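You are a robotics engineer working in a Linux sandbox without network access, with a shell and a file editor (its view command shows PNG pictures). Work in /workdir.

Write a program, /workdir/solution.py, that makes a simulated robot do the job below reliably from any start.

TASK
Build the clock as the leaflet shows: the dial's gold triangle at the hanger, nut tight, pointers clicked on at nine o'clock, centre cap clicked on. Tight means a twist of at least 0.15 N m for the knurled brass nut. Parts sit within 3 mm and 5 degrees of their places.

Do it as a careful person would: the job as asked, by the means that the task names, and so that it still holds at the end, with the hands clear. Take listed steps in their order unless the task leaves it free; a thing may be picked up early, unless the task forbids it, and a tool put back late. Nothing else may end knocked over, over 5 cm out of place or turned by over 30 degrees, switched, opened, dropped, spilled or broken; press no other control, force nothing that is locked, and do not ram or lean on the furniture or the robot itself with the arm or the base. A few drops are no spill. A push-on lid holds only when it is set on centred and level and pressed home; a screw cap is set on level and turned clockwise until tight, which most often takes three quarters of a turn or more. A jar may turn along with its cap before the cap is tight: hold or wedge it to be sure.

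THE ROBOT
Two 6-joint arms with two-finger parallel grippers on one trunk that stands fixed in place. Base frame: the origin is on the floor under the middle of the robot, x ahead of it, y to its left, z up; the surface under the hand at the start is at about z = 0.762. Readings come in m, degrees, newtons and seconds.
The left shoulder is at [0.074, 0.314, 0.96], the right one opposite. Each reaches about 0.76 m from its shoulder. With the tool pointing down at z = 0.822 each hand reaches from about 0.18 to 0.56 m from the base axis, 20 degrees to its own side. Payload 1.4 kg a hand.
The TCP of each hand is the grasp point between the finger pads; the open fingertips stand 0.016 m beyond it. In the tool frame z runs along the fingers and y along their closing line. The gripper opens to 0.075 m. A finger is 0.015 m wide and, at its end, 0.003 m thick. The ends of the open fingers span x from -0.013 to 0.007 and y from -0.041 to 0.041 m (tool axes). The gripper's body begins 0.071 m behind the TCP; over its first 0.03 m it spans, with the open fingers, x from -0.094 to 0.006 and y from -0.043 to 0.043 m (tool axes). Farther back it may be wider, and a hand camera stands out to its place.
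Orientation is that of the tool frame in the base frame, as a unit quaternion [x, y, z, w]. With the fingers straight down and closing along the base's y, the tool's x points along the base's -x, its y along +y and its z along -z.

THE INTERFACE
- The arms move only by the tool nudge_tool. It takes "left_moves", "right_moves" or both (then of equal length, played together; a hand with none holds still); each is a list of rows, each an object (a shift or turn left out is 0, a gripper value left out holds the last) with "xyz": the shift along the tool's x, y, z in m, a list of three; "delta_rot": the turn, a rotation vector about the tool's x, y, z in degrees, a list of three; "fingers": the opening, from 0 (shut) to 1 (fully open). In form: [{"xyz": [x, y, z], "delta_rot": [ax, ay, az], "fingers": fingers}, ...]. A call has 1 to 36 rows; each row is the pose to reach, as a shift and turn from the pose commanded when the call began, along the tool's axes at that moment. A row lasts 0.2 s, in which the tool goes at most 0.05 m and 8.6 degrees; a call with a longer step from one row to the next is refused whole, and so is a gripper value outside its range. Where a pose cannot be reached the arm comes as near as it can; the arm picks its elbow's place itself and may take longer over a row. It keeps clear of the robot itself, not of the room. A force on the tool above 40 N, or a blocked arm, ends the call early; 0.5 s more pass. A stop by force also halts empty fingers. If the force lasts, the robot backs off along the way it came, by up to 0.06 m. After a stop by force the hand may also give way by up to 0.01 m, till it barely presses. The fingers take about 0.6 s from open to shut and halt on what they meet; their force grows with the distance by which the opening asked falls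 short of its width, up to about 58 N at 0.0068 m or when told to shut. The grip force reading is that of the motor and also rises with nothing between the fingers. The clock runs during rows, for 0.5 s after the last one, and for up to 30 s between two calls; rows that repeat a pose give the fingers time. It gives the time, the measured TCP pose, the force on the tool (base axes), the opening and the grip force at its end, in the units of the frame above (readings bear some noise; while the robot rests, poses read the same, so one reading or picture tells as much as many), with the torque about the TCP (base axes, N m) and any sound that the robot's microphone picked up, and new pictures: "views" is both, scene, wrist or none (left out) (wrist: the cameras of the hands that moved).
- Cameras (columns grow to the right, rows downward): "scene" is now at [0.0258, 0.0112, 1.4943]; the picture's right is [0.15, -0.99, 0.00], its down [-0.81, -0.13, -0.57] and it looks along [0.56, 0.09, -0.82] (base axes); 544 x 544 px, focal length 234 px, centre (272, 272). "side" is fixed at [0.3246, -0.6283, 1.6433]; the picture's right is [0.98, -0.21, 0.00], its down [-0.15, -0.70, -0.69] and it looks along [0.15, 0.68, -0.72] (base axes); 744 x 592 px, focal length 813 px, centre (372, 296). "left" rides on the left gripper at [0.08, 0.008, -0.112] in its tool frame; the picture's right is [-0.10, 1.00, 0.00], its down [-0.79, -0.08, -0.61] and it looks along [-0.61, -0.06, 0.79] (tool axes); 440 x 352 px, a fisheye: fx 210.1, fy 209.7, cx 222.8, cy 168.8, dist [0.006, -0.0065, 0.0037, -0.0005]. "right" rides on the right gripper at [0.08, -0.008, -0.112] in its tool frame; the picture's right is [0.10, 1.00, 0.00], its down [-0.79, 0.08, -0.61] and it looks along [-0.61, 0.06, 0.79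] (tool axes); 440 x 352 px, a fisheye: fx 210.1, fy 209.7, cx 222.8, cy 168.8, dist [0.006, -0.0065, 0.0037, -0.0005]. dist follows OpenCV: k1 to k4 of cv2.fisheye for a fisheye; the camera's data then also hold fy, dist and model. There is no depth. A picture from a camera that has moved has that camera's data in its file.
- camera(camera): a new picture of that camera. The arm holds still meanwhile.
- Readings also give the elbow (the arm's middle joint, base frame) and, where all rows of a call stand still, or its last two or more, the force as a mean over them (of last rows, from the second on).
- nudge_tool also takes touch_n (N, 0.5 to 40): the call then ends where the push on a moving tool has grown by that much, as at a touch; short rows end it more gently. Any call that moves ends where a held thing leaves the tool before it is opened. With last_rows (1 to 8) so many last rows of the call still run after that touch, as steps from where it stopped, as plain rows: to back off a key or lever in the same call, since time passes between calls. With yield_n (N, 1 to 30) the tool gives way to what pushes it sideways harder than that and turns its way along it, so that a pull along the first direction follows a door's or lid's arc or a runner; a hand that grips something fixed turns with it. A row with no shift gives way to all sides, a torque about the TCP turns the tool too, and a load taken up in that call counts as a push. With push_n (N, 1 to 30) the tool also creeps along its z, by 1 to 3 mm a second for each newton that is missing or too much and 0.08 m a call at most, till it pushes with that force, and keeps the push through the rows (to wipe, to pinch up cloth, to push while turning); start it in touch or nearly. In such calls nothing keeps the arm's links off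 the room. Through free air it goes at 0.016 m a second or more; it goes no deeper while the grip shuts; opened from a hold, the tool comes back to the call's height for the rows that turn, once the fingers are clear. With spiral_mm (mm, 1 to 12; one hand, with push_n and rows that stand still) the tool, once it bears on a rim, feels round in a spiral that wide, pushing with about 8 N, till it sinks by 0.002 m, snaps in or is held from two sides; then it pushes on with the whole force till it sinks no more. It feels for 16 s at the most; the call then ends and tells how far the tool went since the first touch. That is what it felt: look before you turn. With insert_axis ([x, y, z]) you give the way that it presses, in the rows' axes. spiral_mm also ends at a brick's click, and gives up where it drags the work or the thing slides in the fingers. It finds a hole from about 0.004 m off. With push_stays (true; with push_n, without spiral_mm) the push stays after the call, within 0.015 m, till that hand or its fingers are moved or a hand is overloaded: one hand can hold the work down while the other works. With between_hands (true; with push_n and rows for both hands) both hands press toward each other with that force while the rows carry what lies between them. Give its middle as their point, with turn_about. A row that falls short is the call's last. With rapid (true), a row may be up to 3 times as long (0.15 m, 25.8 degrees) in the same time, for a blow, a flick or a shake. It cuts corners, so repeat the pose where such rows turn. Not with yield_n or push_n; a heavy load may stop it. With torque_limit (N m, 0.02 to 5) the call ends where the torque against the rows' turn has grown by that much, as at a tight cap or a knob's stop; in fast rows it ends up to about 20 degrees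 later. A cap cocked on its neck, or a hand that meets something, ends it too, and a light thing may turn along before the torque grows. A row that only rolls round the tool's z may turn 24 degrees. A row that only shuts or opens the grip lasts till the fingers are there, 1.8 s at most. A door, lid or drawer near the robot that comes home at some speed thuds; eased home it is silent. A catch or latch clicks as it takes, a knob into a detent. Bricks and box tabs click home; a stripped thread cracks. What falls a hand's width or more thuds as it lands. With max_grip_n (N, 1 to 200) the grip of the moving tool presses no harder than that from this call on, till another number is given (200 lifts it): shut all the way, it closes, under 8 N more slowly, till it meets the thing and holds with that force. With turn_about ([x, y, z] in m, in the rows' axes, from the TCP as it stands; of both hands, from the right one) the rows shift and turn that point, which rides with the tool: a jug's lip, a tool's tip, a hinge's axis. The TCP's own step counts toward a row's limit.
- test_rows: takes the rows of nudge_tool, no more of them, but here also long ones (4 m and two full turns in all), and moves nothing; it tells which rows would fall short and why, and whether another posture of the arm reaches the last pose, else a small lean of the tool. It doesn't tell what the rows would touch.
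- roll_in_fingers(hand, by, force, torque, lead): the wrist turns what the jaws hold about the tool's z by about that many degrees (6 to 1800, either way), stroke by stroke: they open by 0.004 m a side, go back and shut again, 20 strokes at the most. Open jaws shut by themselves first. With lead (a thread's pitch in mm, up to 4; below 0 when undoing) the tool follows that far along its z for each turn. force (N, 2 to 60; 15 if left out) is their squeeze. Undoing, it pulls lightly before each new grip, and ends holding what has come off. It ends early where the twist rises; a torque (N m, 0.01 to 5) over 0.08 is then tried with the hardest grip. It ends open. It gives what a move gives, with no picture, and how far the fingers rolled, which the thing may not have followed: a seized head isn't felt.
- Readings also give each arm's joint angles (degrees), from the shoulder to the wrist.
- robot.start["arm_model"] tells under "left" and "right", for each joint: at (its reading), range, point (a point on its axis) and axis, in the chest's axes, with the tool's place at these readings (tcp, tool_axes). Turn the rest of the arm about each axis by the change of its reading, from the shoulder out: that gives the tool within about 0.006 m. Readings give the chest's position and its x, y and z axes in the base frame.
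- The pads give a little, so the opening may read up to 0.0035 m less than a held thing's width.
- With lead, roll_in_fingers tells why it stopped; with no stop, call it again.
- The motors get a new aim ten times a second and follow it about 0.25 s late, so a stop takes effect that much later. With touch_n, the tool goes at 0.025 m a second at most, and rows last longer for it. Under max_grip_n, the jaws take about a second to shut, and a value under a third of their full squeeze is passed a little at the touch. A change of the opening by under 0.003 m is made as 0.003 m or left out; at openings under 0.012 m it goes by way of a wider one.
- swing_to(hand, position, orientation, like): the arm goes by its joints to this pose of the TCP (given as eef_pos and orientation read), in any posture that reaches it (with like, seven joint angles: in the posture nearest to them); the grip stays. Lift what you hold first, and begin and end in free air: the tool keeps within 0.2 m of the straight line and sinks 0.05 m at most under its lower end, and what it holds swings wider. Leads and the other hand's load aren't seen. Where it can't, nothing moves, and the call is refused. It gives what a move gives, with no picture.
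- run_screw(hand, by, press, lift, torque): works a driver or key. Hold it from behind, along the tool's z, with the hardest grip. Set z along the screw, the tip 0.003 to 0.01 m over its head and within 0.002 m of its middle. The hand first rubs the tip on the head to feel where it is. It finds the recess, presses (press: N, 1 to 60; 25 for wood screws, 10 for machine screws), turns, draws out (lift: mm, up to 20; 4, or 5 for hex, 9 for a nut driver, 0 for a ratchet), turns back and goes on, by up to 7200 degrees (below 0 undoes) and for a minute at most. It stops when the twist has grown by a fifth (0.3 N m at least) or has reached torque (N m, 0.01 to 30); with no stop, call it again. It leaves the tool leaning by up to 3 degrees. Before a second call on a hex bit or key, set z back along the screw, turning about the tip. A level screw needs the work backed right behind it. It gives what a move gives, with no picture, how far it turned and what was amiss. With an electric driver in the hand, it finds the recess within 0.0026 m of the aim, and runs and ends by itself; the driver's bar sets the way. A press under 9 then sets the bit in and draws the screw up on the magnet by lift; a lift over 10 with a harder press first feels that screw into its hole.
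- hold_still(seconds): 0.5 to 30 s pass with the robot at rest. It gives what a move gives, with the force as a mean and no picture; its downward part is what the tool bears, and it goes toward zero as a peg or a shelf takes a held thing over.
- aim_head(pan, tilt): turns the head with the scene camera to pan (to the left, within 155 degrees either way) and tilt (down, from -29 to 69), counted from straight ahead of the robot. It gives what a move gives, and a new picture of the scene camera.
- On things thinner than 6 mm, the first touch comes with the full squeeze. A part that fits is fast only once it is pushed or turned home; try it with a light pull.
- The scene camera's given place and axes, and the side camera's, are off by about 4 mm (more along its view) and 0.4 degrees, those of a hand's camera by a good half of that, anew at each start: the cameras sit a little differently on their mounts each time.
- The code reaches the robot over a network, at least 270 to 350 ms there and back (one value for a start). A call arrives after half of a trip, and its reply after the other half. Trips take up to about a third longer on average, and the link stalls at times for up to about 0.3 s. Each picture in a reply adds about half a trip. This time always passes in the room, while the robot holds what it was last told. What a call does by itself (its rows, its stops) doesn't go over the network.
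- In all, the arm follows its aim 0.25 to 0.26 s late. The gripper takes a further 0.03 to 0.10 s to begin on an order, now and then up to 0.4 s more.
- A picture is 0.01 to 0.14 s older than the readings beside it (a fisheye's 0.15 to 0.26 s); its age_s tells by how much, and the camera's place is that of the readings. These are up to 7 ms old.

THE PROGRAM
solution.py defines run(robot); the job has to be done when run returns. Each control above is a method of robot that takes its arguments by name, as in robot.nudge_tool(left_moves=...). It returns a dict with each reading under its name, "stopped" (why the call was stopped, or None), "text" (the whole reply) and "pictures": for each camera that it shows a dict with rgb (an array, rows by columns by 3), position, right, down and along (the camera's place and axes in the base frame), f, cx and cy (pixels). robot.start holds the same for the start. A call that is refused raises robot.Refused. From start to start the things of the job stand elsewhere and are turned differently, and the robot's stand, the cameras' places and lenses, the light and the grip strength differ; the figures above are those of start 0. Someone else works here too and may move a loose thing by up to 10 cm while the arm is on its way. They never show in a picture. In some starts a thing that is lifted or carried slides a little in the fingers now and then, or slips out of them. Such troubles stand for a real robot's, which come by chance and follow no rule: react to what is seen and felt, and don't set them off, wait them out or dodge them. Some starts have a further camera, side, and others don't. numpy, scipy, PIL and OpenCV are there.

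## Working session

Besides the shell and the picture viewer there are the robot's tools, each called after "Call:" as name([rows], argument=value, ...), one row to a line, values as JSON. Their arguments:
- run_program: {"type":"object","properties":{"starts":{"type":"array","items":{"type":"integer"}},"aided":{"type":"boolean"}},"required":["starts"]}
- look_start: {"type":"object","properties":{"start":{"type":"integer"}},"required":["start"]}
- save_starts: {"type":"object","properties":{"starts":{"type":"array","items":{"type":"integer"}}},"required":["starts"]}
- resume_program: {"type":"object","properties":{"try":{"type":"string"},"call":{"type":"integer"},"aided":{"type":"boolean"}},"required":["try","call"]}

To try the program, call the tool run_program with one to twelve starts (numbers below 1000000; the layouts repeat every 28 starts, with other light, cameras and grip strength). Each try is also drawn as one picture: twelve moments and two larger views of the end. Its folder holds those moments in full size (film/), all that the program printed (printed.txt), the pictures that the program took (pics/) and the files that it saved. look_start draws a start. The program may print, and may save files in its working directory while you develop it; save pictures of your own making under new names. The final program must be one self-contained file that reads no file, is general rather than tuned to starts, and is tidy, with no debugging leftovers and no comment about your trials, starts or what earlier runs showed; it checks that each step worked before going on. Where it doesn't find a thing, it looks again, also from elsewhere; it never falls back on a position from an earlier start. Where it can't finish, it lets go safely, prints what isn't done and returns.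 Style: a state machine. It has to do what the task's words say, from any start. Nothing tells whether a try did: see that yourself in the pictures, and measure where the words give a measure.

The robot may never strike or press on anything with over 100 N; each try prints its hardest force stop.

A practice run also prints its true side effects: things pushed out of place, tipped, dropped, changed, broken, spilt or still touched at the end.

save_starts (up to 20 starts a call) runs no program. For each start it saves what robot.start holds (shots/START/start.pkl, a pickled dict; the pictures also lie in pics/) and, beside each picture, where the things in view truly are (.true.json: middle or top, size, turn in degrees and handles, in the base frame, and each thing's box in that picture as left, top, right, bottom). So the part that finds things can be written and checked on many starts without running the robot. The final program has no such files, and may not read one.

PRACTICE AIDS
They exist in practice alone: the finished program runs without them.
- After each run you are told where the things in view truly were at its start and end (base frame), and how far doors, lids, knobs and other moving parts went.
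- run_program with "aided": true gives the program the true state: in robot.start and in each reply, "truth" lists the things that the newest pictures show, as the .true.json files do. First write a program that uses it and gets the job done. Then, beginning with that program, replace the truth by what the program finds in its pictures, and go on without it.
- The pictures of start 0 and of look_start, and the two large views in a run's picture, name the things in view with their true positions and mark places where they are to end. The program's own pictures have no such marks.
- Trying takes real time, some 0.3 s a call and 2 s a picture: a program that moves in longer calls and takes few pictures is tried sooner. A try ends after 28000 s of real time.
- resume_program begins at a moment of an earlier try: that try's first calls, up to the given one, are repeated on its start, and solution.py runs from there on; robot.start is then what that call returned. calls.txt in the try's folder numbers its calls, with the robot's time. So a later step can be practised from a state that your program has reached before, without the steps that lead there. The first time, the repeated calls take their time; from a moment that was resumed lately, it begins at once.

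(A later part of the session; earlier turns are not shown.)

```bash
cd /workdir && for s in 9 12 5 6 7 10 19 4 16 20; do echo "--- start $s"; awk '/== tighten/{f=1} /== fetch_hour/{f=0} f' runs/031_start$s/log.txt | grep -E "dial |stroke|sweep|STOP|HEARD" | sed -E 's/ +dial (-?[0-9.]+).*T d (-?[0-9.]+).* n (-?[0-9.]+|None) ([0-9.]+|None) \[ *[0-9.-]+ +[0-9.-]+ +([0-9.]+) *\].*/n\3/; s/ +stroke [0-9]+ torque (-?[0-9.]+) -> (-?[0-9.]+).*turn (-?[0-9]+).*/ tq\2 \3|/; s/ +STOP [0-9]+ stopped in (row [0-9]+) \([a-z ]+\): (.{50}).*/[\1 \2]/' | tr '\n' ' ' | cut -c1-900; echo; done
```

```text
--- start 9
n-157.0  tq0.06 -104| n99.0  tq0.03 -104| n-7.0 [row 25 the torque grew by the amount asked; the commanded]  tq-0.21 -95| n-89.0  tq0.04 -105| n-100.0  tq0.04 -105| n-100.0  tq0.07 -105| n-100.0  tq0.03 -105| n-100.0  tq0.05 -105| n-100.0 [row 14 the torque grew by the amount asked; the commanded]  tq-0.06 -48| n-100.0  tq0.17 -102| n-101.0  tq0.05 -105| n-100.0  tq0.09 -104| n-104.0  tq0.06 -104| n-123.0  tq0.05 -104| n-124.0  tq0.09 -105| n-124.0 [row 18 the held thing left the tool; the commanded pose i]  tq0.06 -70| nut: 16 hard strokes were not enough n-125.0 n-125.0    sweep right [ 32.   79.7 -25.3] nut: 16 hard strokes were not enough n-125.0 n-125.0    sweep right [ 32.   79.7 -25.3] nut: 16 hard strokes were not enough n-125.0 n-125.0    sweep right [ 32.   79.7 -25.3] nut: 16 hard strokes were not enough n-125.0 n-125.0    sweep right [ 32.   79.7 -25.3] nut: 16 hard strokes w

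--- start 12
n19.0  tq0.06 -99| n-81.0  tq0.09 -99| n179.0  tq0.04 -100| n81.0  tq0.08 -99| n-18.0 [row 15 the torque grew by the amount asked; the commanded]  tq-0.01 -53| n-69.0  tq0.33 -97| n-78.0 [row 17 the torque grew by the amount asked; the commanded]  tq-0.06 -60| n-81.0 [row 22 the held thing left the tool; the commanded pose i]  tq0.03 -88| n-81.0 [row 4 the torque grew by the amount asked; the commanded]  tq-0.23 -4| n-81.0  tq0.40 -96| n-84.0 [row 15 the arm was blocked; the commanded pose is now the] n-84.0 n-84.0    sweep left [ 32.  17. -83.] n-84.0 [row 5 the torque grew by the amount asked; the commanded]  tq-0.10 -6| n-83.0 n-84.0 n-84.0    sweep left [ 32.  17. -83.] n-84.0 [row 5 the torque grew by the amount asked; the commanded]  tq-0.19 -5| n-83.0 [row 5 the torque grew by the amount asked; the commanded]  tq-0.10 -6| n-84.0 n-84.0 n-84.0 n-84.0 n-84.0    sweep left [ 36.  22.

--- start 5
n-137.0  tq0.07 -105| n117.0  tq0.06 -104| n14.0 [row 22 the torque grew by the amount asked; the commanded]  tq-0.05 -85| n-75.0  tq0.23 -102| n-94.0  tq0.24 -103| n-95.0 [row 7 the torque grew by the amount asked; the commanded]  tq-0.04 -19| n-95.0 [row 7 the torque grew by the amount asked; the commanded]  tq-0.04 -17| n-95.0 n-95.0 n-95.0 

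--- start 6
n-54.0  tq0.06 -105| n-159.0  tq0.07 -104| n96.0  tq0.12 -104| n-8.0 [row 20 the torque grew by the amount asked; the commanded]  tq-0.07 -75| n-80.0 [row 18 the torque grew by the amount asked; the commanded]  tq0.06 -65| n-106.0 n-106.0 n-106.0 

--- start 7
n-156.0  tq0.04 -104| n99.0  tq0.05 -104| n-6.0  tq0.36 -103| n-88.0 [row 16 the torque grew by the amount asked; the commanded]  tq-0.05 -59| n-105.0 [row 15 the held thing left the tool; the commanded pose i]  tq0.03 -58| n-104.0 [row 4 the torque grew by the amount asked; the commanded]  tq-0.27 -4| n-104.0  tq0.34 -102| n-106.0 [row 6 the held thing left the tool; the commanded pose i]  tq-0.09 -18| n-104.0 [row 5 the torque grew by the amount asked; the commanded]  tq-0.05 -5| n-109.0 [row 5 the torque grew by the amount asked; the commanded]  tq-0.04 -5| n-113.0 n-113.0 n-113.0 

--- start 10
n-41.0  tq0.05 -104| n-146.0  tq0.02 -104| n110.0  tq0.04 -104| n5.0 [row 25 the torque grew by the amount asked; the commanded]  tq-0.02 -99| n-85.0  tq0.16 -103| n-99.0 [row 15 the torque grew by the amount asked; the commanded]  tq-0.03 -53| n-99.0 [row 13 the held thing left the tool; the commanded pose i]  tq0.04 -49| n-99.0 [row 7 the torque grew by the amount asked; the commanded]  tq-0.03 -21| n-100.0 [row 8 the torque grew by the amount asked; the commanded]  tq-0.01 -21| n-100.0 n-100.0 n-100.0 

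--- start 19
n-143.0  tq0.04 -104| n113.0  tq0.04 -104| n8.0 [row 23 the torque grew by the amount asked; the commanded]  tq0.00 -89| n-72.0 [row 21 the torque grew by the amount asked; the commanded]  tq-0.06 -78| n-89.0 n-89.0 n-89.0 

--- start 4
n-40.0  tq0.04 -104| n-145.0  tq0.05 -104| n111.0  tq0.04 -104| n6.0  tq0.39 -102| n-93.0  tq0.09 -104| n-103.0  tq0.14 -104| n-104.0 [row 23 the torque grew by the amount asked; the commanded]  tq-0.08 -87| n-103.0 [row 14 the held thing left the tool; the commanded pose i]  tq0.05 -53| n-103.0 [row 12 the torque grew by the amount asked; the commanded]  tq-0.01 -37| n-115.0 [row 11 the held thing left the tool; the commanded pose i]  tq0.01 -42| n-116.0 [row 5 the torque grew by the amount asked; the commanded]  tq-0.04 -10| n-116.0 [row 23 the held thing left the tool; the commanded pose i]  tq-0.01 -92| n-117.0 [row 9 the held thing left the tool; the commanded pose i]  tq-0.01 -33| n-117.0 [row 5 the torque grew by the amount asked; the commanded]  tq-0.06 -11| n-118.0 [row 5 the torque grew by the amount asked; the commanded]  tq-0.06 -11| n-118.0 n-118.0 n-118.0 

--- start 16
n-162.0  tq0.05 -105| n92.0  tq0.06 -104| n-12.0  tq0.36 -103| n-90.0 [row 7 the torque grew by the amount asked; the commanded]  tq-0.06 -21| n-95.0 [row 9 the torque grew by the amount asked; the commanded]  tq-0.01 -28| n-101.0 n-101.0 n-101.0 

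--- start 20
n-62.0  tq0.07 -100| n-162.0  tq0.04 -99| n99.0  tq0.05 -99| n-1.0 [row 20 the torque grew by the amount asked; the commanded]  tq-0.04 -79| n-79.0  tq0.39 -96| n-94.0 [row 11 the held thing left the tool; the commanded pose i]  tq0.00 -41| n-94.0 [row 6 the torque grew by the amount asked; the commanded]  tq0.00 -15| n-106.0 [row 7 the torque grew by the amount asked; the commanded]  tq-0.05 -18| n-106.0 n-106.0 n-106.0 
```

```bash
cd /workdir && for s in 9 12; do echo "--- start $s"; awk '/== tighten/{f=1} /== fetch_hour/{f=0} f' runs/031_start$s/log.txt | grep -E "stroke|servo|nut:" | cut -c1-150 | head -36; done
```

```text
--- start 9
   servo 0 err [-0.6  0.3  0.5] -> [-0.6  0.3  0.5] J3 57
   stroke 580 torque 0.03 -> 0.06 F [-4.9 -2.3  3.1] grip 49.7 turn -104.1 of -105.0 open 23.8 {'torque_limit': 0.25}
   servo 6 err [ 3.2 -0.4  3.9] -> [ 0.7 -0.1  1. ] J3 56
   stroke 601 torque 0.04 -> 0.03 F [-3.4 -1.1  0.5] grip 49.5 turn -104.9 of -105.0 open 23.5 {'torque_limit': 0.25}
   servo 1 err [-4.3  1.8 -3.4] -> [-1.4  0.7 -1.1] J3 56
   stroke 612 torque 0.00 -> -0.21 F [1.2 2.3 4.4] grip 49.4 turn -95.9 of -105.0 open 23.2 {'torque_limit': 0.25}
   servo 1 err [-0.1  1.5 -3.3] -> [ 0.1  1.  -0.9] J3 56
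   stroke 623 torque -0.02 -> 0.04 F [-0.4 -3.3  2.3] grip 46.3 turn -105.7 of -105.0 open 0.0 {'torque_limit': 0.25}
   servo 0 err [-2.   0.9 -0.9] -> [-2.   0.9 -0.9] J3 56
   stroke 632 torque -0.02 -> 0.04 F [ 0.4 -2.3 -0.3] grip 48.4 turn -105.7 of -105.0 open 0.0 {'torque_limit': 0.25}
   servo 2 err [-2.1 -0.9 -0.7] -> [ 0.7 -1.2 -0. ] J3 57
   stroke 645 torque -0.03 -> 0.07 F [-1.3 -2.4 -0.3] grip 48.2 turn -105.9 of -105.0 open 0.0 {'torque_limit': 0.25}
   servo 0 err [-1.9  1.4 -0.9] -> [-1.9  1.4 -0.9] J3 57
   stroke 654 torque -0.03 -> 0.03 F [-1.4 -2.3  1.2] grip 48.2 turn -105.4 of -105.0 open 0.0 {'torque_limit': 0.25}
   servo 0 err [-1.3  1.4 -0.4] -> [-1.3  1.4 -0.4] J3 57
   stroke 663 torque -0.06 -> 0.05 F [-1.5 -2.3  0.4] grip 48.2 turn -105.7 of -105.0 open 0.0 {'torque_limit': 0.25}
   servo 0 err [-1.5 -0.5  0.9] -> [-1.5 -0.5  0.9] J3 58
   stroke 672 torque -0.03 -> -0.06 F [0.8 0.  1.2] grip 48.0 turn -48.1 of -105.0 open 0.0 {'torque_limit': 0.25}
   servo 7 err [-2.3  2.1 -7.4] -> [ 0.9 -1.5  0.5] J3 56
   stroke 695 torque -0.05 -> 0.17 F [-3.3 -2.1  1.7] grip 49.9 turn -102.4 of -105.0 open 23.2 {'torque_limit': 0.25}
   servo 0 err [-0.9 -0.2 -0.3] -> [-0.9 -0.2 -0.3] J3 57
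   stroke 704 torque -0.07 -> 0.05 F [-1.4 -1.6 -0.5] grip 45.6 turn -105.1 of -105.0 open 0.0 {'torque_limit': 0.25}
   servo 6 err [-1.1  1.2 -1.7] -> [ 1.3 -0.6  0.8] J3 57
   stroke 725 torque -0.02 -> 0.09 F [-1.7 -2.8  1. ] grip 47.9 turn -104.9 of -105.0 open 0.0 {'torque_limit': 0.25}
   servo 2 err [ 1.3  3.2 -0.2] -> [ 1.6 -1.4  0.4] J3 57
   stroke 738 torque -0.05 -> 0.06 F [-1.7 -2.2  1.8] grip 48.4 turn -104.4 of -105.0 open 0.0 {'torque_limit': 0.25}
   servo 4 err [-0.7  4.2 -0.8] -> [ 1.5 -1.   0.9] J3 57
   stroke 755 torque -0.04 -> 0.05 F [-1.2 -2.2  1.4] grip 47.9 turn -104.8 of -105.0 open 0.0 {'torque_limit': 0.25}
   servo 2 err [ 0.9  2.2 -0.8] -> [ 1.2 -1.3  0.1] J3 58
   stroke 768 torque 0.00 -> 0.09 F [-0.7 -2.2  1.5] grip 48.1 turn -105.0 of -105.0 open 0.0 {'torque_limit': 0.25}
   servo 7 err [-2.   2.5 -1.6] -> [ 0.9 -1.1 -0.1] J3 56
   stroke 791 torque -0.05 -> 0.06 F [-1.  -0.8  0.6] grip 49.3 turn -70.9 of -105.0 open 0.0 {'torque_limit': 0.25}
nut: 16 hard strokes were not enough
nut: 16 hard strokes were not enough
nut: 16 hard strokes were not enough
nut: 16 hard strokes were not enough
--- start 12
   servo 1 err [-1.  -2.7  1.2] -> [ 0.2 -1.3  1.1] J3 55
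   stroke 610 torque -0.02 -> 0.06 F [-4.4  1.5  2.1] grip 43.7 turn -99.9 of -100.0 open 23.8 {'torque_limit': 0.25}
   servo 1 err [-2.   2.1 -2.1] -> [-1.4  1.4 -1.3] J3 55
   stroke 621 torque -0.03 -> 0.09 F [-1.9 -0.5  2. ] grip 45.5 turn -99.9 of -100.0 open 23.4 {'torque_limit': 0.25}
   servo 1 err [-2.  -1.5  0.2] -> [-1.3 -0.9  0.4] J3 54
   stroke 632 torque 0.02 -> 0.04 F [-2.8  2.   1.5] grip 42.8 turn -100.5 of -100.0 open 23.4 {'torque_limit': 0.25}
   servo 1 err [-3.6  1.4 -3.5] -> [-0.6  0.2 -0.1] J3 55
   stroke 643 torque -0.02 -> 0.08 F [-2.8  1.   2.7] grip 43.0 turn -99.5 of -100.0 open 23.8 {'torque_limit': 0.25}
   servo 3 err [-2.8  0.3 -2.8] -> [-0.6  0.6 -0.3] J3 54
   stroke 658 torque 0.00 -> -0.01 F [-2.1  1.   1.2] grip 43.8 turn -53.6 of -100.0 open 23.8 {'torque_limit': 0.25}
   servo 5 err [-2.2 -0.3 -1.5] -> [ 1.2 -1.4  0.9] J3 53
   stroke 677 torque -0.01 -> 0.33 F [-3.3  0.3  0.1] grip 41.1 turn -97.8 of -100.0 open 23.8 {'torque_limit': 0.25}
   servo 2 err [ 0.5 -2.   3.1] -> [0.8 0.2 0.8] J3 53
   stroke 690 torque -0.01 -> -0.06 F [ 0.4 -0.9  0.6] grip 42.5 turn -60.4 of -100.0 open 23.4 {'torque_limit': 0.25}
   servo 1 err [-3.9  0.3 -1.2] -> [ 1.7 -0.9  0.7] J3 54
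   stroke 701 torque -0.01 -> 0.03 F [-2.8 -1.  -0.3] grip 33.7 turn -88.9 of -100.0 open 0.0 {'torque_limit': 0.25}
   servo 2 err [-1.2  1.9  0. ] -> [-1.   1.6 -1.2] J3 56
   stroke 714 torque 0.01 -> -0.23 F [-1.6  1.7  0. ] grip 44.6 turn -4.4 of -100.0 open 23.8 {'torque_limit': 0.25}
   servo 15 err [ 1.2 -5.6  0.7] -> [ 1.4 -1.3  0.6] J3 51
   stroke 753 torque -0.03 -> 0.40 F [-3.3  0.3  0. ] grip 44.1 turn -96.7 of -100.0 open 23.4 {'torque_limit': 0.25}
   servo 25 err [ -1.    4.1 -12.9] -> [ 2.2 -2.3 -0.7] J3 48
nut: the left hand does not settle in its place
nut: the left arm fell short of its way
nut: stopped in row 15 (left hand): the arm was blocked; the commanded pose is now the measured one
   servo 10 err [-5.6  3.5 -8.2] -> [-1.3  0.2  0.3] J3 50
   stroke 856 torque 0.00 -> -0.10 F [-2.4  1.7 -0.9] grip 46.4 turn -6.2 of -100.0 open 23.4 {'torque_limit': 0.25}
   servo 25 err [-0.6  1.2 -8.7] -> [ 2.7 -2.5  2.5] J3 52
nut: the left hand does not settle in its place
   servo 0 err [ 0.6 -0.7 -0.2] -> [ 0.6 -0.7 -0.2] J3 54
   stroke 929 torque -0.01 -> -0.19 F [-2.4  1.3 -0.5] grip 44.9 turn -5.4 of -100.0 open 23.8 {'torque_limit': 0.25}
   servo 5 err [-3.7  2.5 -5.7] -> [ 1.5 -1.5  0.9] J3 53
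   stroke 948 torque -0.03 -> -0.10 F [-0.3  1.   1. ] grip 45.6 turn -6.8 of -100.0 open 23.8 {'torque_limit': 0.25}
   servo 14 err [ 2.2  1.6 -1.6] -> [ 0.4 -1.1 -1. ] J3 68
   stroke 1002 torque -0.03 -> -0.05 F [-3.7  1.8  2.9] grip 50.7 turn 91.3 of 90.0 open 23.8 {}
   servo 6 err [0.2 0.5 3.5] -> [-0.5  0.2 -0.9] J3 68
   stroke 1023 torque -0.01 -> -0.05 F [-3.4  1.9  4.1] grip 51.0 turn 91.8 of 90.0 open 23.4 {}
```

```bash
cd /workdir && for s in 4 5 6 7 9 10 12 13 16 19 20 28; do echo -n "$s: "; awk '/== turn_dial/{f=1;printf "| "} /== (fetch_washer|run_down|recover|give)/{f=0} f' runs/031_start$s/log.txt | grep -E "rub |^\| |sight.* 0\.[45]|lie flat" | sed -E 's/==.*//; s/ +/ /g; s/sight [0-9]+ . clock//' | tr '\n' ';' | cut -c1-520; echo; done; for s in 0 2 14; do awk '/== tighten/{f=1} /== fetch_hour/{f=0} f' runs/030_start$s/log.txt | grep -E "dial |stroke" | tail -11 | sed -E 's/ +dial (-?[0-9.]+).*T d (-?[0-9.]+).* n (-?[0-9.]+|None) .*/n\3/; s/ +stroke [0-9]+ torque (-?[0-9.]+) -> (-?[0-9.]+).*turn (-?[0-9]+).*/ tq\2 \3|/' | tr '\n' ' '; echo; done
```

```text
4: | ;  0.83 n185 jump [-1.7 1.8 -0.8 0.3 0.4 0. ]; rub -36.9 from 38.6;  0.79 n133 jump [ 0.8 0.5 -0.6 -0.3 0. -0.1]; rub 6.5 from -4.8;  0.55 n49 jump [-20.3 17.9 9.4 -3. 1.4 -6.7];dial: the dial does not lie flat on the spacer;| ;  0.73 n166 jump [0.1 1.7 0.1 0.4 0.1 0.4];| ;  0.80 n205 jump [-2.3 -2. 0.6 0.4 0.1 0. ]; rub 5.0 from -3.3; rub 7.6 from -3.3; rub 7.2 from -1.5; rub 7.4 from -1.7;  0.67 n209 jump [ 1.8 2.9 -0.1 0.4 0. 0.4];

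5: | ; rub -5.2 from 6.9;

6: | ; rub -3.7 from 5.4;  0.75 n130 jump [ 0.1 0.5 0.4 -0. -0.4 0.3];  0.77 n181 jump [ 2.2 0.6 -1.8 0.8 0.5 0. ];

7: | ; rub -26.9 from 28.6; rub 4.5 from -2.8; rub 6.8 from -2.8; rub 7.7 from -2.0; rub -5.3 from 4.3;  0.74 n184 jump [ 1.2 -3.8 -2. 1.1 0.5 0. ];  0.77 n191 jump [ 0.4 0.3 0.3 -0.6 0.1 -0.1];| ; rub 3.2 from -1.5; rub 4.8 from -1.5; rub 6.5 from -1.6;  0.80 n147 jump [ 0.4 1. -0.7 0.2 -0.3 -0.1];

9: | ; rub -50.0 from 110.4;  0.81 n126 jump [ 0.4 -0.5 -0.8 -0.6 0.3 0.3]; rub 49.8 from -48.1;  0.77 n188 jump [ 1.2 -5.8 -4. 0.5 -0.6 0.1]; rub -14.1 from 15.8;  0.78 n130 jump [ 0.1 0.3 0.4 0. -0.4 0.2];  0.73 n192 jump [ 5.6 -1.9 -3.2 1.6 0.4 0. ]; rub 3.9 from -2.2;  0.75 n183 jump [-0.8 -0. -0.5 0.5 -0.1 0. ];  0.75 n204 jump [ 0.5 -1. 0.1 -0.6 0. -0.4];

10: | ; rub -11.0 from 12.7; rub 2.1 from -0.4;  0.78 n125 jump [ 0.5 1. 0.6 -0. -0.2 0. ];

12: | ;  0.78 n187 jump [1.3 0. 0.4 0.5 1.4 0. ]; rub -11.2 from 12.9;  0.56 n63 jump [-4.2 4.7 2.8 -0.8 0.5 1. ]; rub 2.6 from -0.9;  0.75 n128 jump [-1.9 -1.3 0.4 -0.1 -1.6 -0.3];  0.78 n185 jump [-0.9 -1.5 -1.1 0.5 0.7 0. ];| ; rub -17.3 from 19.0;  0.59 n51 jump [-3.9 2. 0.3 0.1 -0. 0.3];

13: | ; rub -9.8 from 11.5;  0.52 n62 jump [ 17.4 44.9 5.9 0.7 -7.1 -21.8];dial: the dial does not lie flat on the spacer;| ;dial: the dial does not lie flat on the spacer;| ;dial: the dial does not lie flat on the spacer;| ;dial: the dial does not lie flat on the spacer;| ;dial: the dial does not lie flat on the spacer;| ;dial: the dial does not lie flat on the spacer;

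16: | ; rub -10.6 from 12.3;  0.76 n176 jump [ 2.3 0.4 -3.1 2. 0.4 -0. ]; rub 2.7 from -1.0;  0.78 n180 jump [ 0.3 -3.2 -1.5 1.4 0.5 0. ];

19: | ; rub -14.9 from 16.6;  0.81 n175 jump [ 0.5 1.8 -0.3 0.6 1.1 -0. ]; rub 2.9 from -1.2;  0.76 n181 jump [ 1.3 -2.6 -1.8 1.1 0.5 0. ];  0.83 n189 jump [ 0.5 0.3 -0.6 -0.1 0.2 -0.3];

20: | ; rub -10.4 from 12.1;  0.77 n179 jump [ 1.7 -1.1 -2.2 1.5 0.4 0. ];| ;  0.87 n201 jump [ 0.6 2.9 1.1 0.4 0.1 -0. ]; rub 3.0 from -1.3; rub 3.7 from -0.8;  0.79 n145 jump [ 0.4 1.2 -0.3 0.1 -0.6 0.4];  0.85 n207 jump [ 0.4 -3.7 -1.6 1.3 0.3 -0. ];

28: | ; rub -3.5 from 5.2;  0.75 n126 jump [-0.5 0.1 0.6 0.3 -0.5 0.4];  0.58 n66 jump [ 6.7 -6.1 2.3 1.5 2.4 4.7]; rub -5.3 from 5.2;  0.79 n121 jump [-1.7 -2.7 0.4 -0.1 -0.1 -0.1]; rub 6.6 from -4.9;  0.72 n127 jump [-0.7 -1. 0.4 -0.2 -0.3 -0.2];dial: the dial does not lie flat on the spacer;| ;dial: the dial does not lie flat on the spacer;| ;dial: the dial does not lie flat on the spacer;| ;dial: the dial does not lie flat on the spacer;

n-161.0  tq0.06 -104| n95.0  tq0.06 -104| n-9.0  tq0.18 -104| n-75.0  tq0.05 -78| n-74.0  tq0.24 -104| n-77.0 
n98.0  tq0.07 -104| n-8.0  tq0.16 -105| n-72.0  tq0.13 -105| n-74.0  tq0.21 -103| n-144.0  tq0.16 -104| n-145.0 
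n22.0  tq0.22 -99| n-64.0  tq0.22 -99| n-93.0  tq0.05 -62| n-93.0  tq0.18 -99| n-94.0  tq0.09 -99| n-132.0 
```

```bash
cd /workdir && awk '/== fetch_cap/{f=1} f' runs/031_start4/log.txt | grep -vE "dial |SHAFT|shown" | cut -c1-150 | head -75
```

```text
== fetch_cap call 1013 pics 370 t 1656.2 real 2888
   plan left [ 34.7  36.  -43.9 -26.3]
   plan right [36.  36.  22.1 37.9]
   plan right [36.  36.  22.1 37.9]
   sight 1016 r point 0.98 n115 jump [ 0.3 -2.3  1.4  0.5  0.   0.9]
   plan right [36.  36.  22.1 37.9]
   sight 1018 r point 1.00 n209 jump [ 1.1  2.2 -0.9 -0.  -0.3 -0.4]
   sight 1020 r point 0.99 n246 jump [ 0.1 -0.7  0.2 -0.1 -0.   0.1]
   sight 1022 r point 0.98 n277 jump [-0.5  0.3 -0.4  0.   0.1 -0. ]
      pulse 1024 want [ 1.5 -0.7 -1.3] got [-1.6 -2.2 -6. ] kick [ 85 330 210  98 302 229] 0.98
      pulse 1026 want [3.  1.1 3. ] got [1.7 0.  2.1] kick [ 85 330 224 110 302 229] 0.96
      pulse 1028 want [1.4 1.  2.2] got [1.1 0.4 1.8] kick [ 85 330 225 113 302 229] 0.97
      pulse 1030 want [0.3 0.6] got [0.  0.  0.1] kick [ 85 330 235 121 302 229] 0.96
      pulse 1032 want [0.3 0.6] got [0.1 0.1 0.1] kick [ 85 330 244 128 302 229] 0.98
      pulse 1034 want [0.1 0.5] got [ 0.2  1.8 -0. ] kick [ 85 330 244 115 302 229] 0.96
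      pulse 1036 want [ 0.  -0.9] got [-0.1 -1.1  0.1] kick [ 81 330 244 115 302 229] 0.99
   servo 7 err [ 1.8 -0.9 -1.5] -> [0.3 0.  0.3] J3 111
   measure 1040 cap 0.65 n20 d [ 0.1 -0.1  0.1  1.3 -2.4  0.1] at [ -30.9 -189.5  -34.9] hd -8.3 sl 2.4
      T s centre cap [ 493. -128.  790.] yaw -99.0 tilt 0 [0.785, 0.796]
== thread_cap call 1040 pics 383 t 1691.2 real 2927
   sight 1043 r clock 0.85 n266 jump [-0.5  1.3 -0.1 -0.3  0.2  0.1]
   measure 1043 cap 0.95 n19 d [ 0.1 -0.1  0.3 -0.2 -1.  -0.1] at [-1.3 -0.  76.1] hd 7.7 sl 3.1
      T s centre cap [528.  61. 899.] yaw -83.0 tilt 0 [0.894, 0.904]
   sight 1045 r clock 0.81 n290 jump [ 0.2  0.1 -0.5 -0.1 -0.2  0. ]
   sight 1047 r clock 0.80 n299 jump [ 0.1 -0.8  0.   0.1  0.2 -0.3]
   measure 1047 cap 1.00 n20 d [-0.   0.  -0.   1.8 -3.6  0. ] at [ 0.2  1.2 53.9] hd 7.7 sl 7.7
      T s centre cap [530.  62. 877.] yaw -83.0 tilt 0 [0.872, 0.882]
      pulse 1049 want [-0.6 -1.2] got [-0.9 -0.2 -0.5] at [-0.2  1.3 53.5] kick [ 91 330 244 115 302 221] 0.78
      pulse 1051 want [ 0.2 -1.1] got [-0.1 -0.7 -0. ] at [-0.2  0.6 53.4] kick [ 93 330 244 115 302 221] 0.78
      pulse 1053 want [ 0.2 -0.5 -4. ] got [-0.5 -0.5 -4. ] at [-0.7  0.1 49.4] kick [ 92 330 262 115 300 221] 0.85
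      pulse 1055 want [ 0.6 -0.1 -4. ] got [ 2.3 -0.  -0.2] at [ 1.5  0.  49.3] kick [ 92 330 236 115 308 221] 0.83
      pulse 1057 want [-1.3 -0. ] got [-2.   0.1 -1. ] at [-0.5  0.1 48.2] kick [ 92 330 236 115 308 202] 0.80
      pulse 1059 want [ 0.4 -0.1 -4. ] got [-1.9  0.  -5.5] at [-2.4  0.1 42.8] kick [ 92 330 258 115 303 202] 0.87
      pulse 1061 want [ 2.1 -0.1] got [2.6 0.  1.2] at [ 0.2  0.2 43.9] kick [ 92 330 240 115 303 202] 0.82
      pulse 1063 want [-0.2 -0.1 -1.5] got [-0.9 -0.1 -1.5] at [-0.7  0.1 42.4] kick [ 92 330 240 115 303 202] 0.86
      pulse 1065 want [ 0.6 -0.1] got [-0.1 -0.  -0.1] at [-0.8  0.1 42.3] kick [ 92 330 254 115 303 202] 0.87
      pulse 1067 want [ 0.7 -0.1] got [ 0. -0.  0.] at [-0.8  0.1 42.3] kick [ 92 330 269 115 303 202] 0.85
      pulse 1069 want [ 0.7 -0.1] got [ 1.2 -0.   0.6] at [ 0.5  0.1 42.9] kick [ 92 330 256 115 303 202] 0.85
      pulse 1071 want [-0.4 -0.1 -1.5] got [-0.4 -0.  -1.8] at [ 0.1  0.1 41.1] kick [ 92 330 256 115 301 202] 0.86
      pulse 1073 want [-0.  -0.1 -1.5] got [-0.2  0.  -1.6] at [-0.1  0.1 39.4] kick [ 92 330 264 115 300 202] 0.84
      pulse 1075 want [ 0.1 -0.1 -1.2] got [ 0.1  0.  -0.7] at [ 0.   0.1 38.8] kick [ 92 330 264 115 301 202] 0.86
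   sink aim [0. 0.] end [ 0.   0.1 38.8] touches 0
      T s centre cap [530.  61. 862.] yaw -83.0 tilt 1 [0.856, 0.867]
   lowered cap 14 [-0.1  0.1 38.8] hd 7.6 q [36.9 54.7 52.7 38.3 89.8  3.7] right open 11.5
== press_cap call 1075 pics 400 t 1733.0 real 3027
      press 1076 F [-0.1 -0.1  4.7] strain [-0.1  2.4  1.5  3.6 -0.1  0. ] open 11.5
      press 1077 F [ 0.5  0.  10.5] strain [-0.1  4.4  2.6  6.5 -0.2  0. ] open 11.5
      press 1078 F [-0.8 -0.5 13.3] strain [-0.   5.9  3.5  7.5 -0.1  0.1] open 11.5
      press 1079 F [-0.7 -0.8 15.3] strain [-0.1  6.9  3.8  6.8 -0.2  0.1] open 11.5
      press 1080 F [-5.6 -3.4 19. ] strain [-0.1  7.8  4.2  5.3 -0.3  0.2] open 11.5
      press 1081 F [-3.5 -2.7 20.6] strain [-0.   8.9  4.1  5.2 -0.2  0.1] open 11.5
      press 1082 F [-9.3 -7.5 24.7] strain [-0.   9.4  4.6  2.2 -0.2  0. ] open 11.5
   STOP 1083 stopped in row 3 (right hand): the arm was blocked (hand on something outside); the commanded pose is now the measured one
   + 1083 stopped in row 3 (right hand) the arm was blocked (hand on something outside); the commanded pose is now the measured one
      press 1083 F [-2.3 -0.8  7.3] strain [0. 0. 0. 0. 0. 0.] open 11.5
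      press 1084 F [-0.4 -1.3  4. ] strain [-0.  -0.5  0.   0.5 -0.1 -0.1] open 11.5
cap: it does not click
== recover_cap call 1084 pics 400 t 1747.7 real 3083
== thread_cap call 1086 pics 400 t 1750.9 real 3093
   sight 1089 r clock 0.76 n295 jump [ 0.6  0.4  0.2  0.1 -0.1  0.3]
   measure 1089 cap 0.26 n19 d [-0.6  0.7 -0.3 -0.3 -0.4  0. ] at [-0.8 -0.7 55.4] hd 7.7 sl 6.4
      T s centre cap [529.  59. 882.] yaw -76.0 tilt 2 [0.877, 0.888]
   sight 1091 r clock 0.84 n304 jump [-1.3 -0.5 -1.1 -0.1  0.2 -0.1]
   sight 1093 r clock 0.84 n312 jump [ 1.5 -1.3  1.1  0.1 -0.1 -0.2]
   measure 1093 cap 0.93 n14 d [-0.1  0.1  3.4  0.8  0.6  0.1] at [-0.7 -1.4 48.4] hd 7.5 sl 7.1
      T s centre cap [529.  59. 872.] yaw -77.0 tilt 1 [0.866, 0.877]
      pulse 1095 want [1.3 0. ] got [1.5 0.1 0.2] at [-0.1  0.  48.6] kick [ 92 330 254 115 301 202] 0.71
      pulse 1097 want [ 0.1 -0.  -4. ] got [  0.9   0.8 -10.3] at [ 0.9  0.8 38.4] kick [ 92 330 211 115 274 202] 0.69
   sink aim [0. 0.] end [ 0.9  0.8 38.4] touches 0
      T s centre cap [530.  60. 862.] yaw -76.0 tilt 1 [0.856, 0.867]
   lowered cap 2 [ 0.2  1.2 38.4] hd 7.6 q [37.  54.8 53.3 37.3 90.   3.8] right open 11.5
== press_cap call 1097 pics 405 t 1763.1 real 3117
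      press 1098 F [-0.7 -0.9  7. ] strain [-0.2  2.3  1.5  3.6 -0.1 -0. ] open 11.5
      press 1099 F [-1.4  0.5 11.5] strain [-0.1  4.4  2.7  6.6 -0.2  0.1] open 11.5
      press 1100 F [-1.1 -0.7 15.1] strain [-0.1  5.9  3.5  7.7 -0.2  0.1] open 11.5
```

```bash
cd /workdir && ls && wc -l src/*
```

```text
__pycache__
build.sh
bun.py
bundle.py
clock.py
clock030.py
clock031.py
core.py
dev.py
e_rub.py
ex.py
kin.py
mock.py
models.py
mont.py
off.py
pics
reach.py
reach2.py
reach3.py
reach4.py
runs
shots
solution.py
src
src_v028
src_v030
src_v031
start0
t1.py
t10.py
t11.py
t12.py
t13.py
t14.py
t15.py
t16.py
t17.py
t18.py
t19.py
t2.py
t20.py
t21.py
t22.py
t23.py
t24.py
t25.py
t26.py
t27.py
t28.py
t3.py
t4.py
t5.py
t6.py
t7.py
t8.py
t9.py
trk.py
trk_old.py
v
vis.py
  114 src/01_geometry.py
  130 src/02_solids.py
  253 src/03_pictures.py
   65 src/04_survey.py
  255 src/05_arm.py
  138 src/06_world.py
   63 src/07_parts.py
  370 src/08_job.py
  341 src/09_job2.py
 1729 total
```

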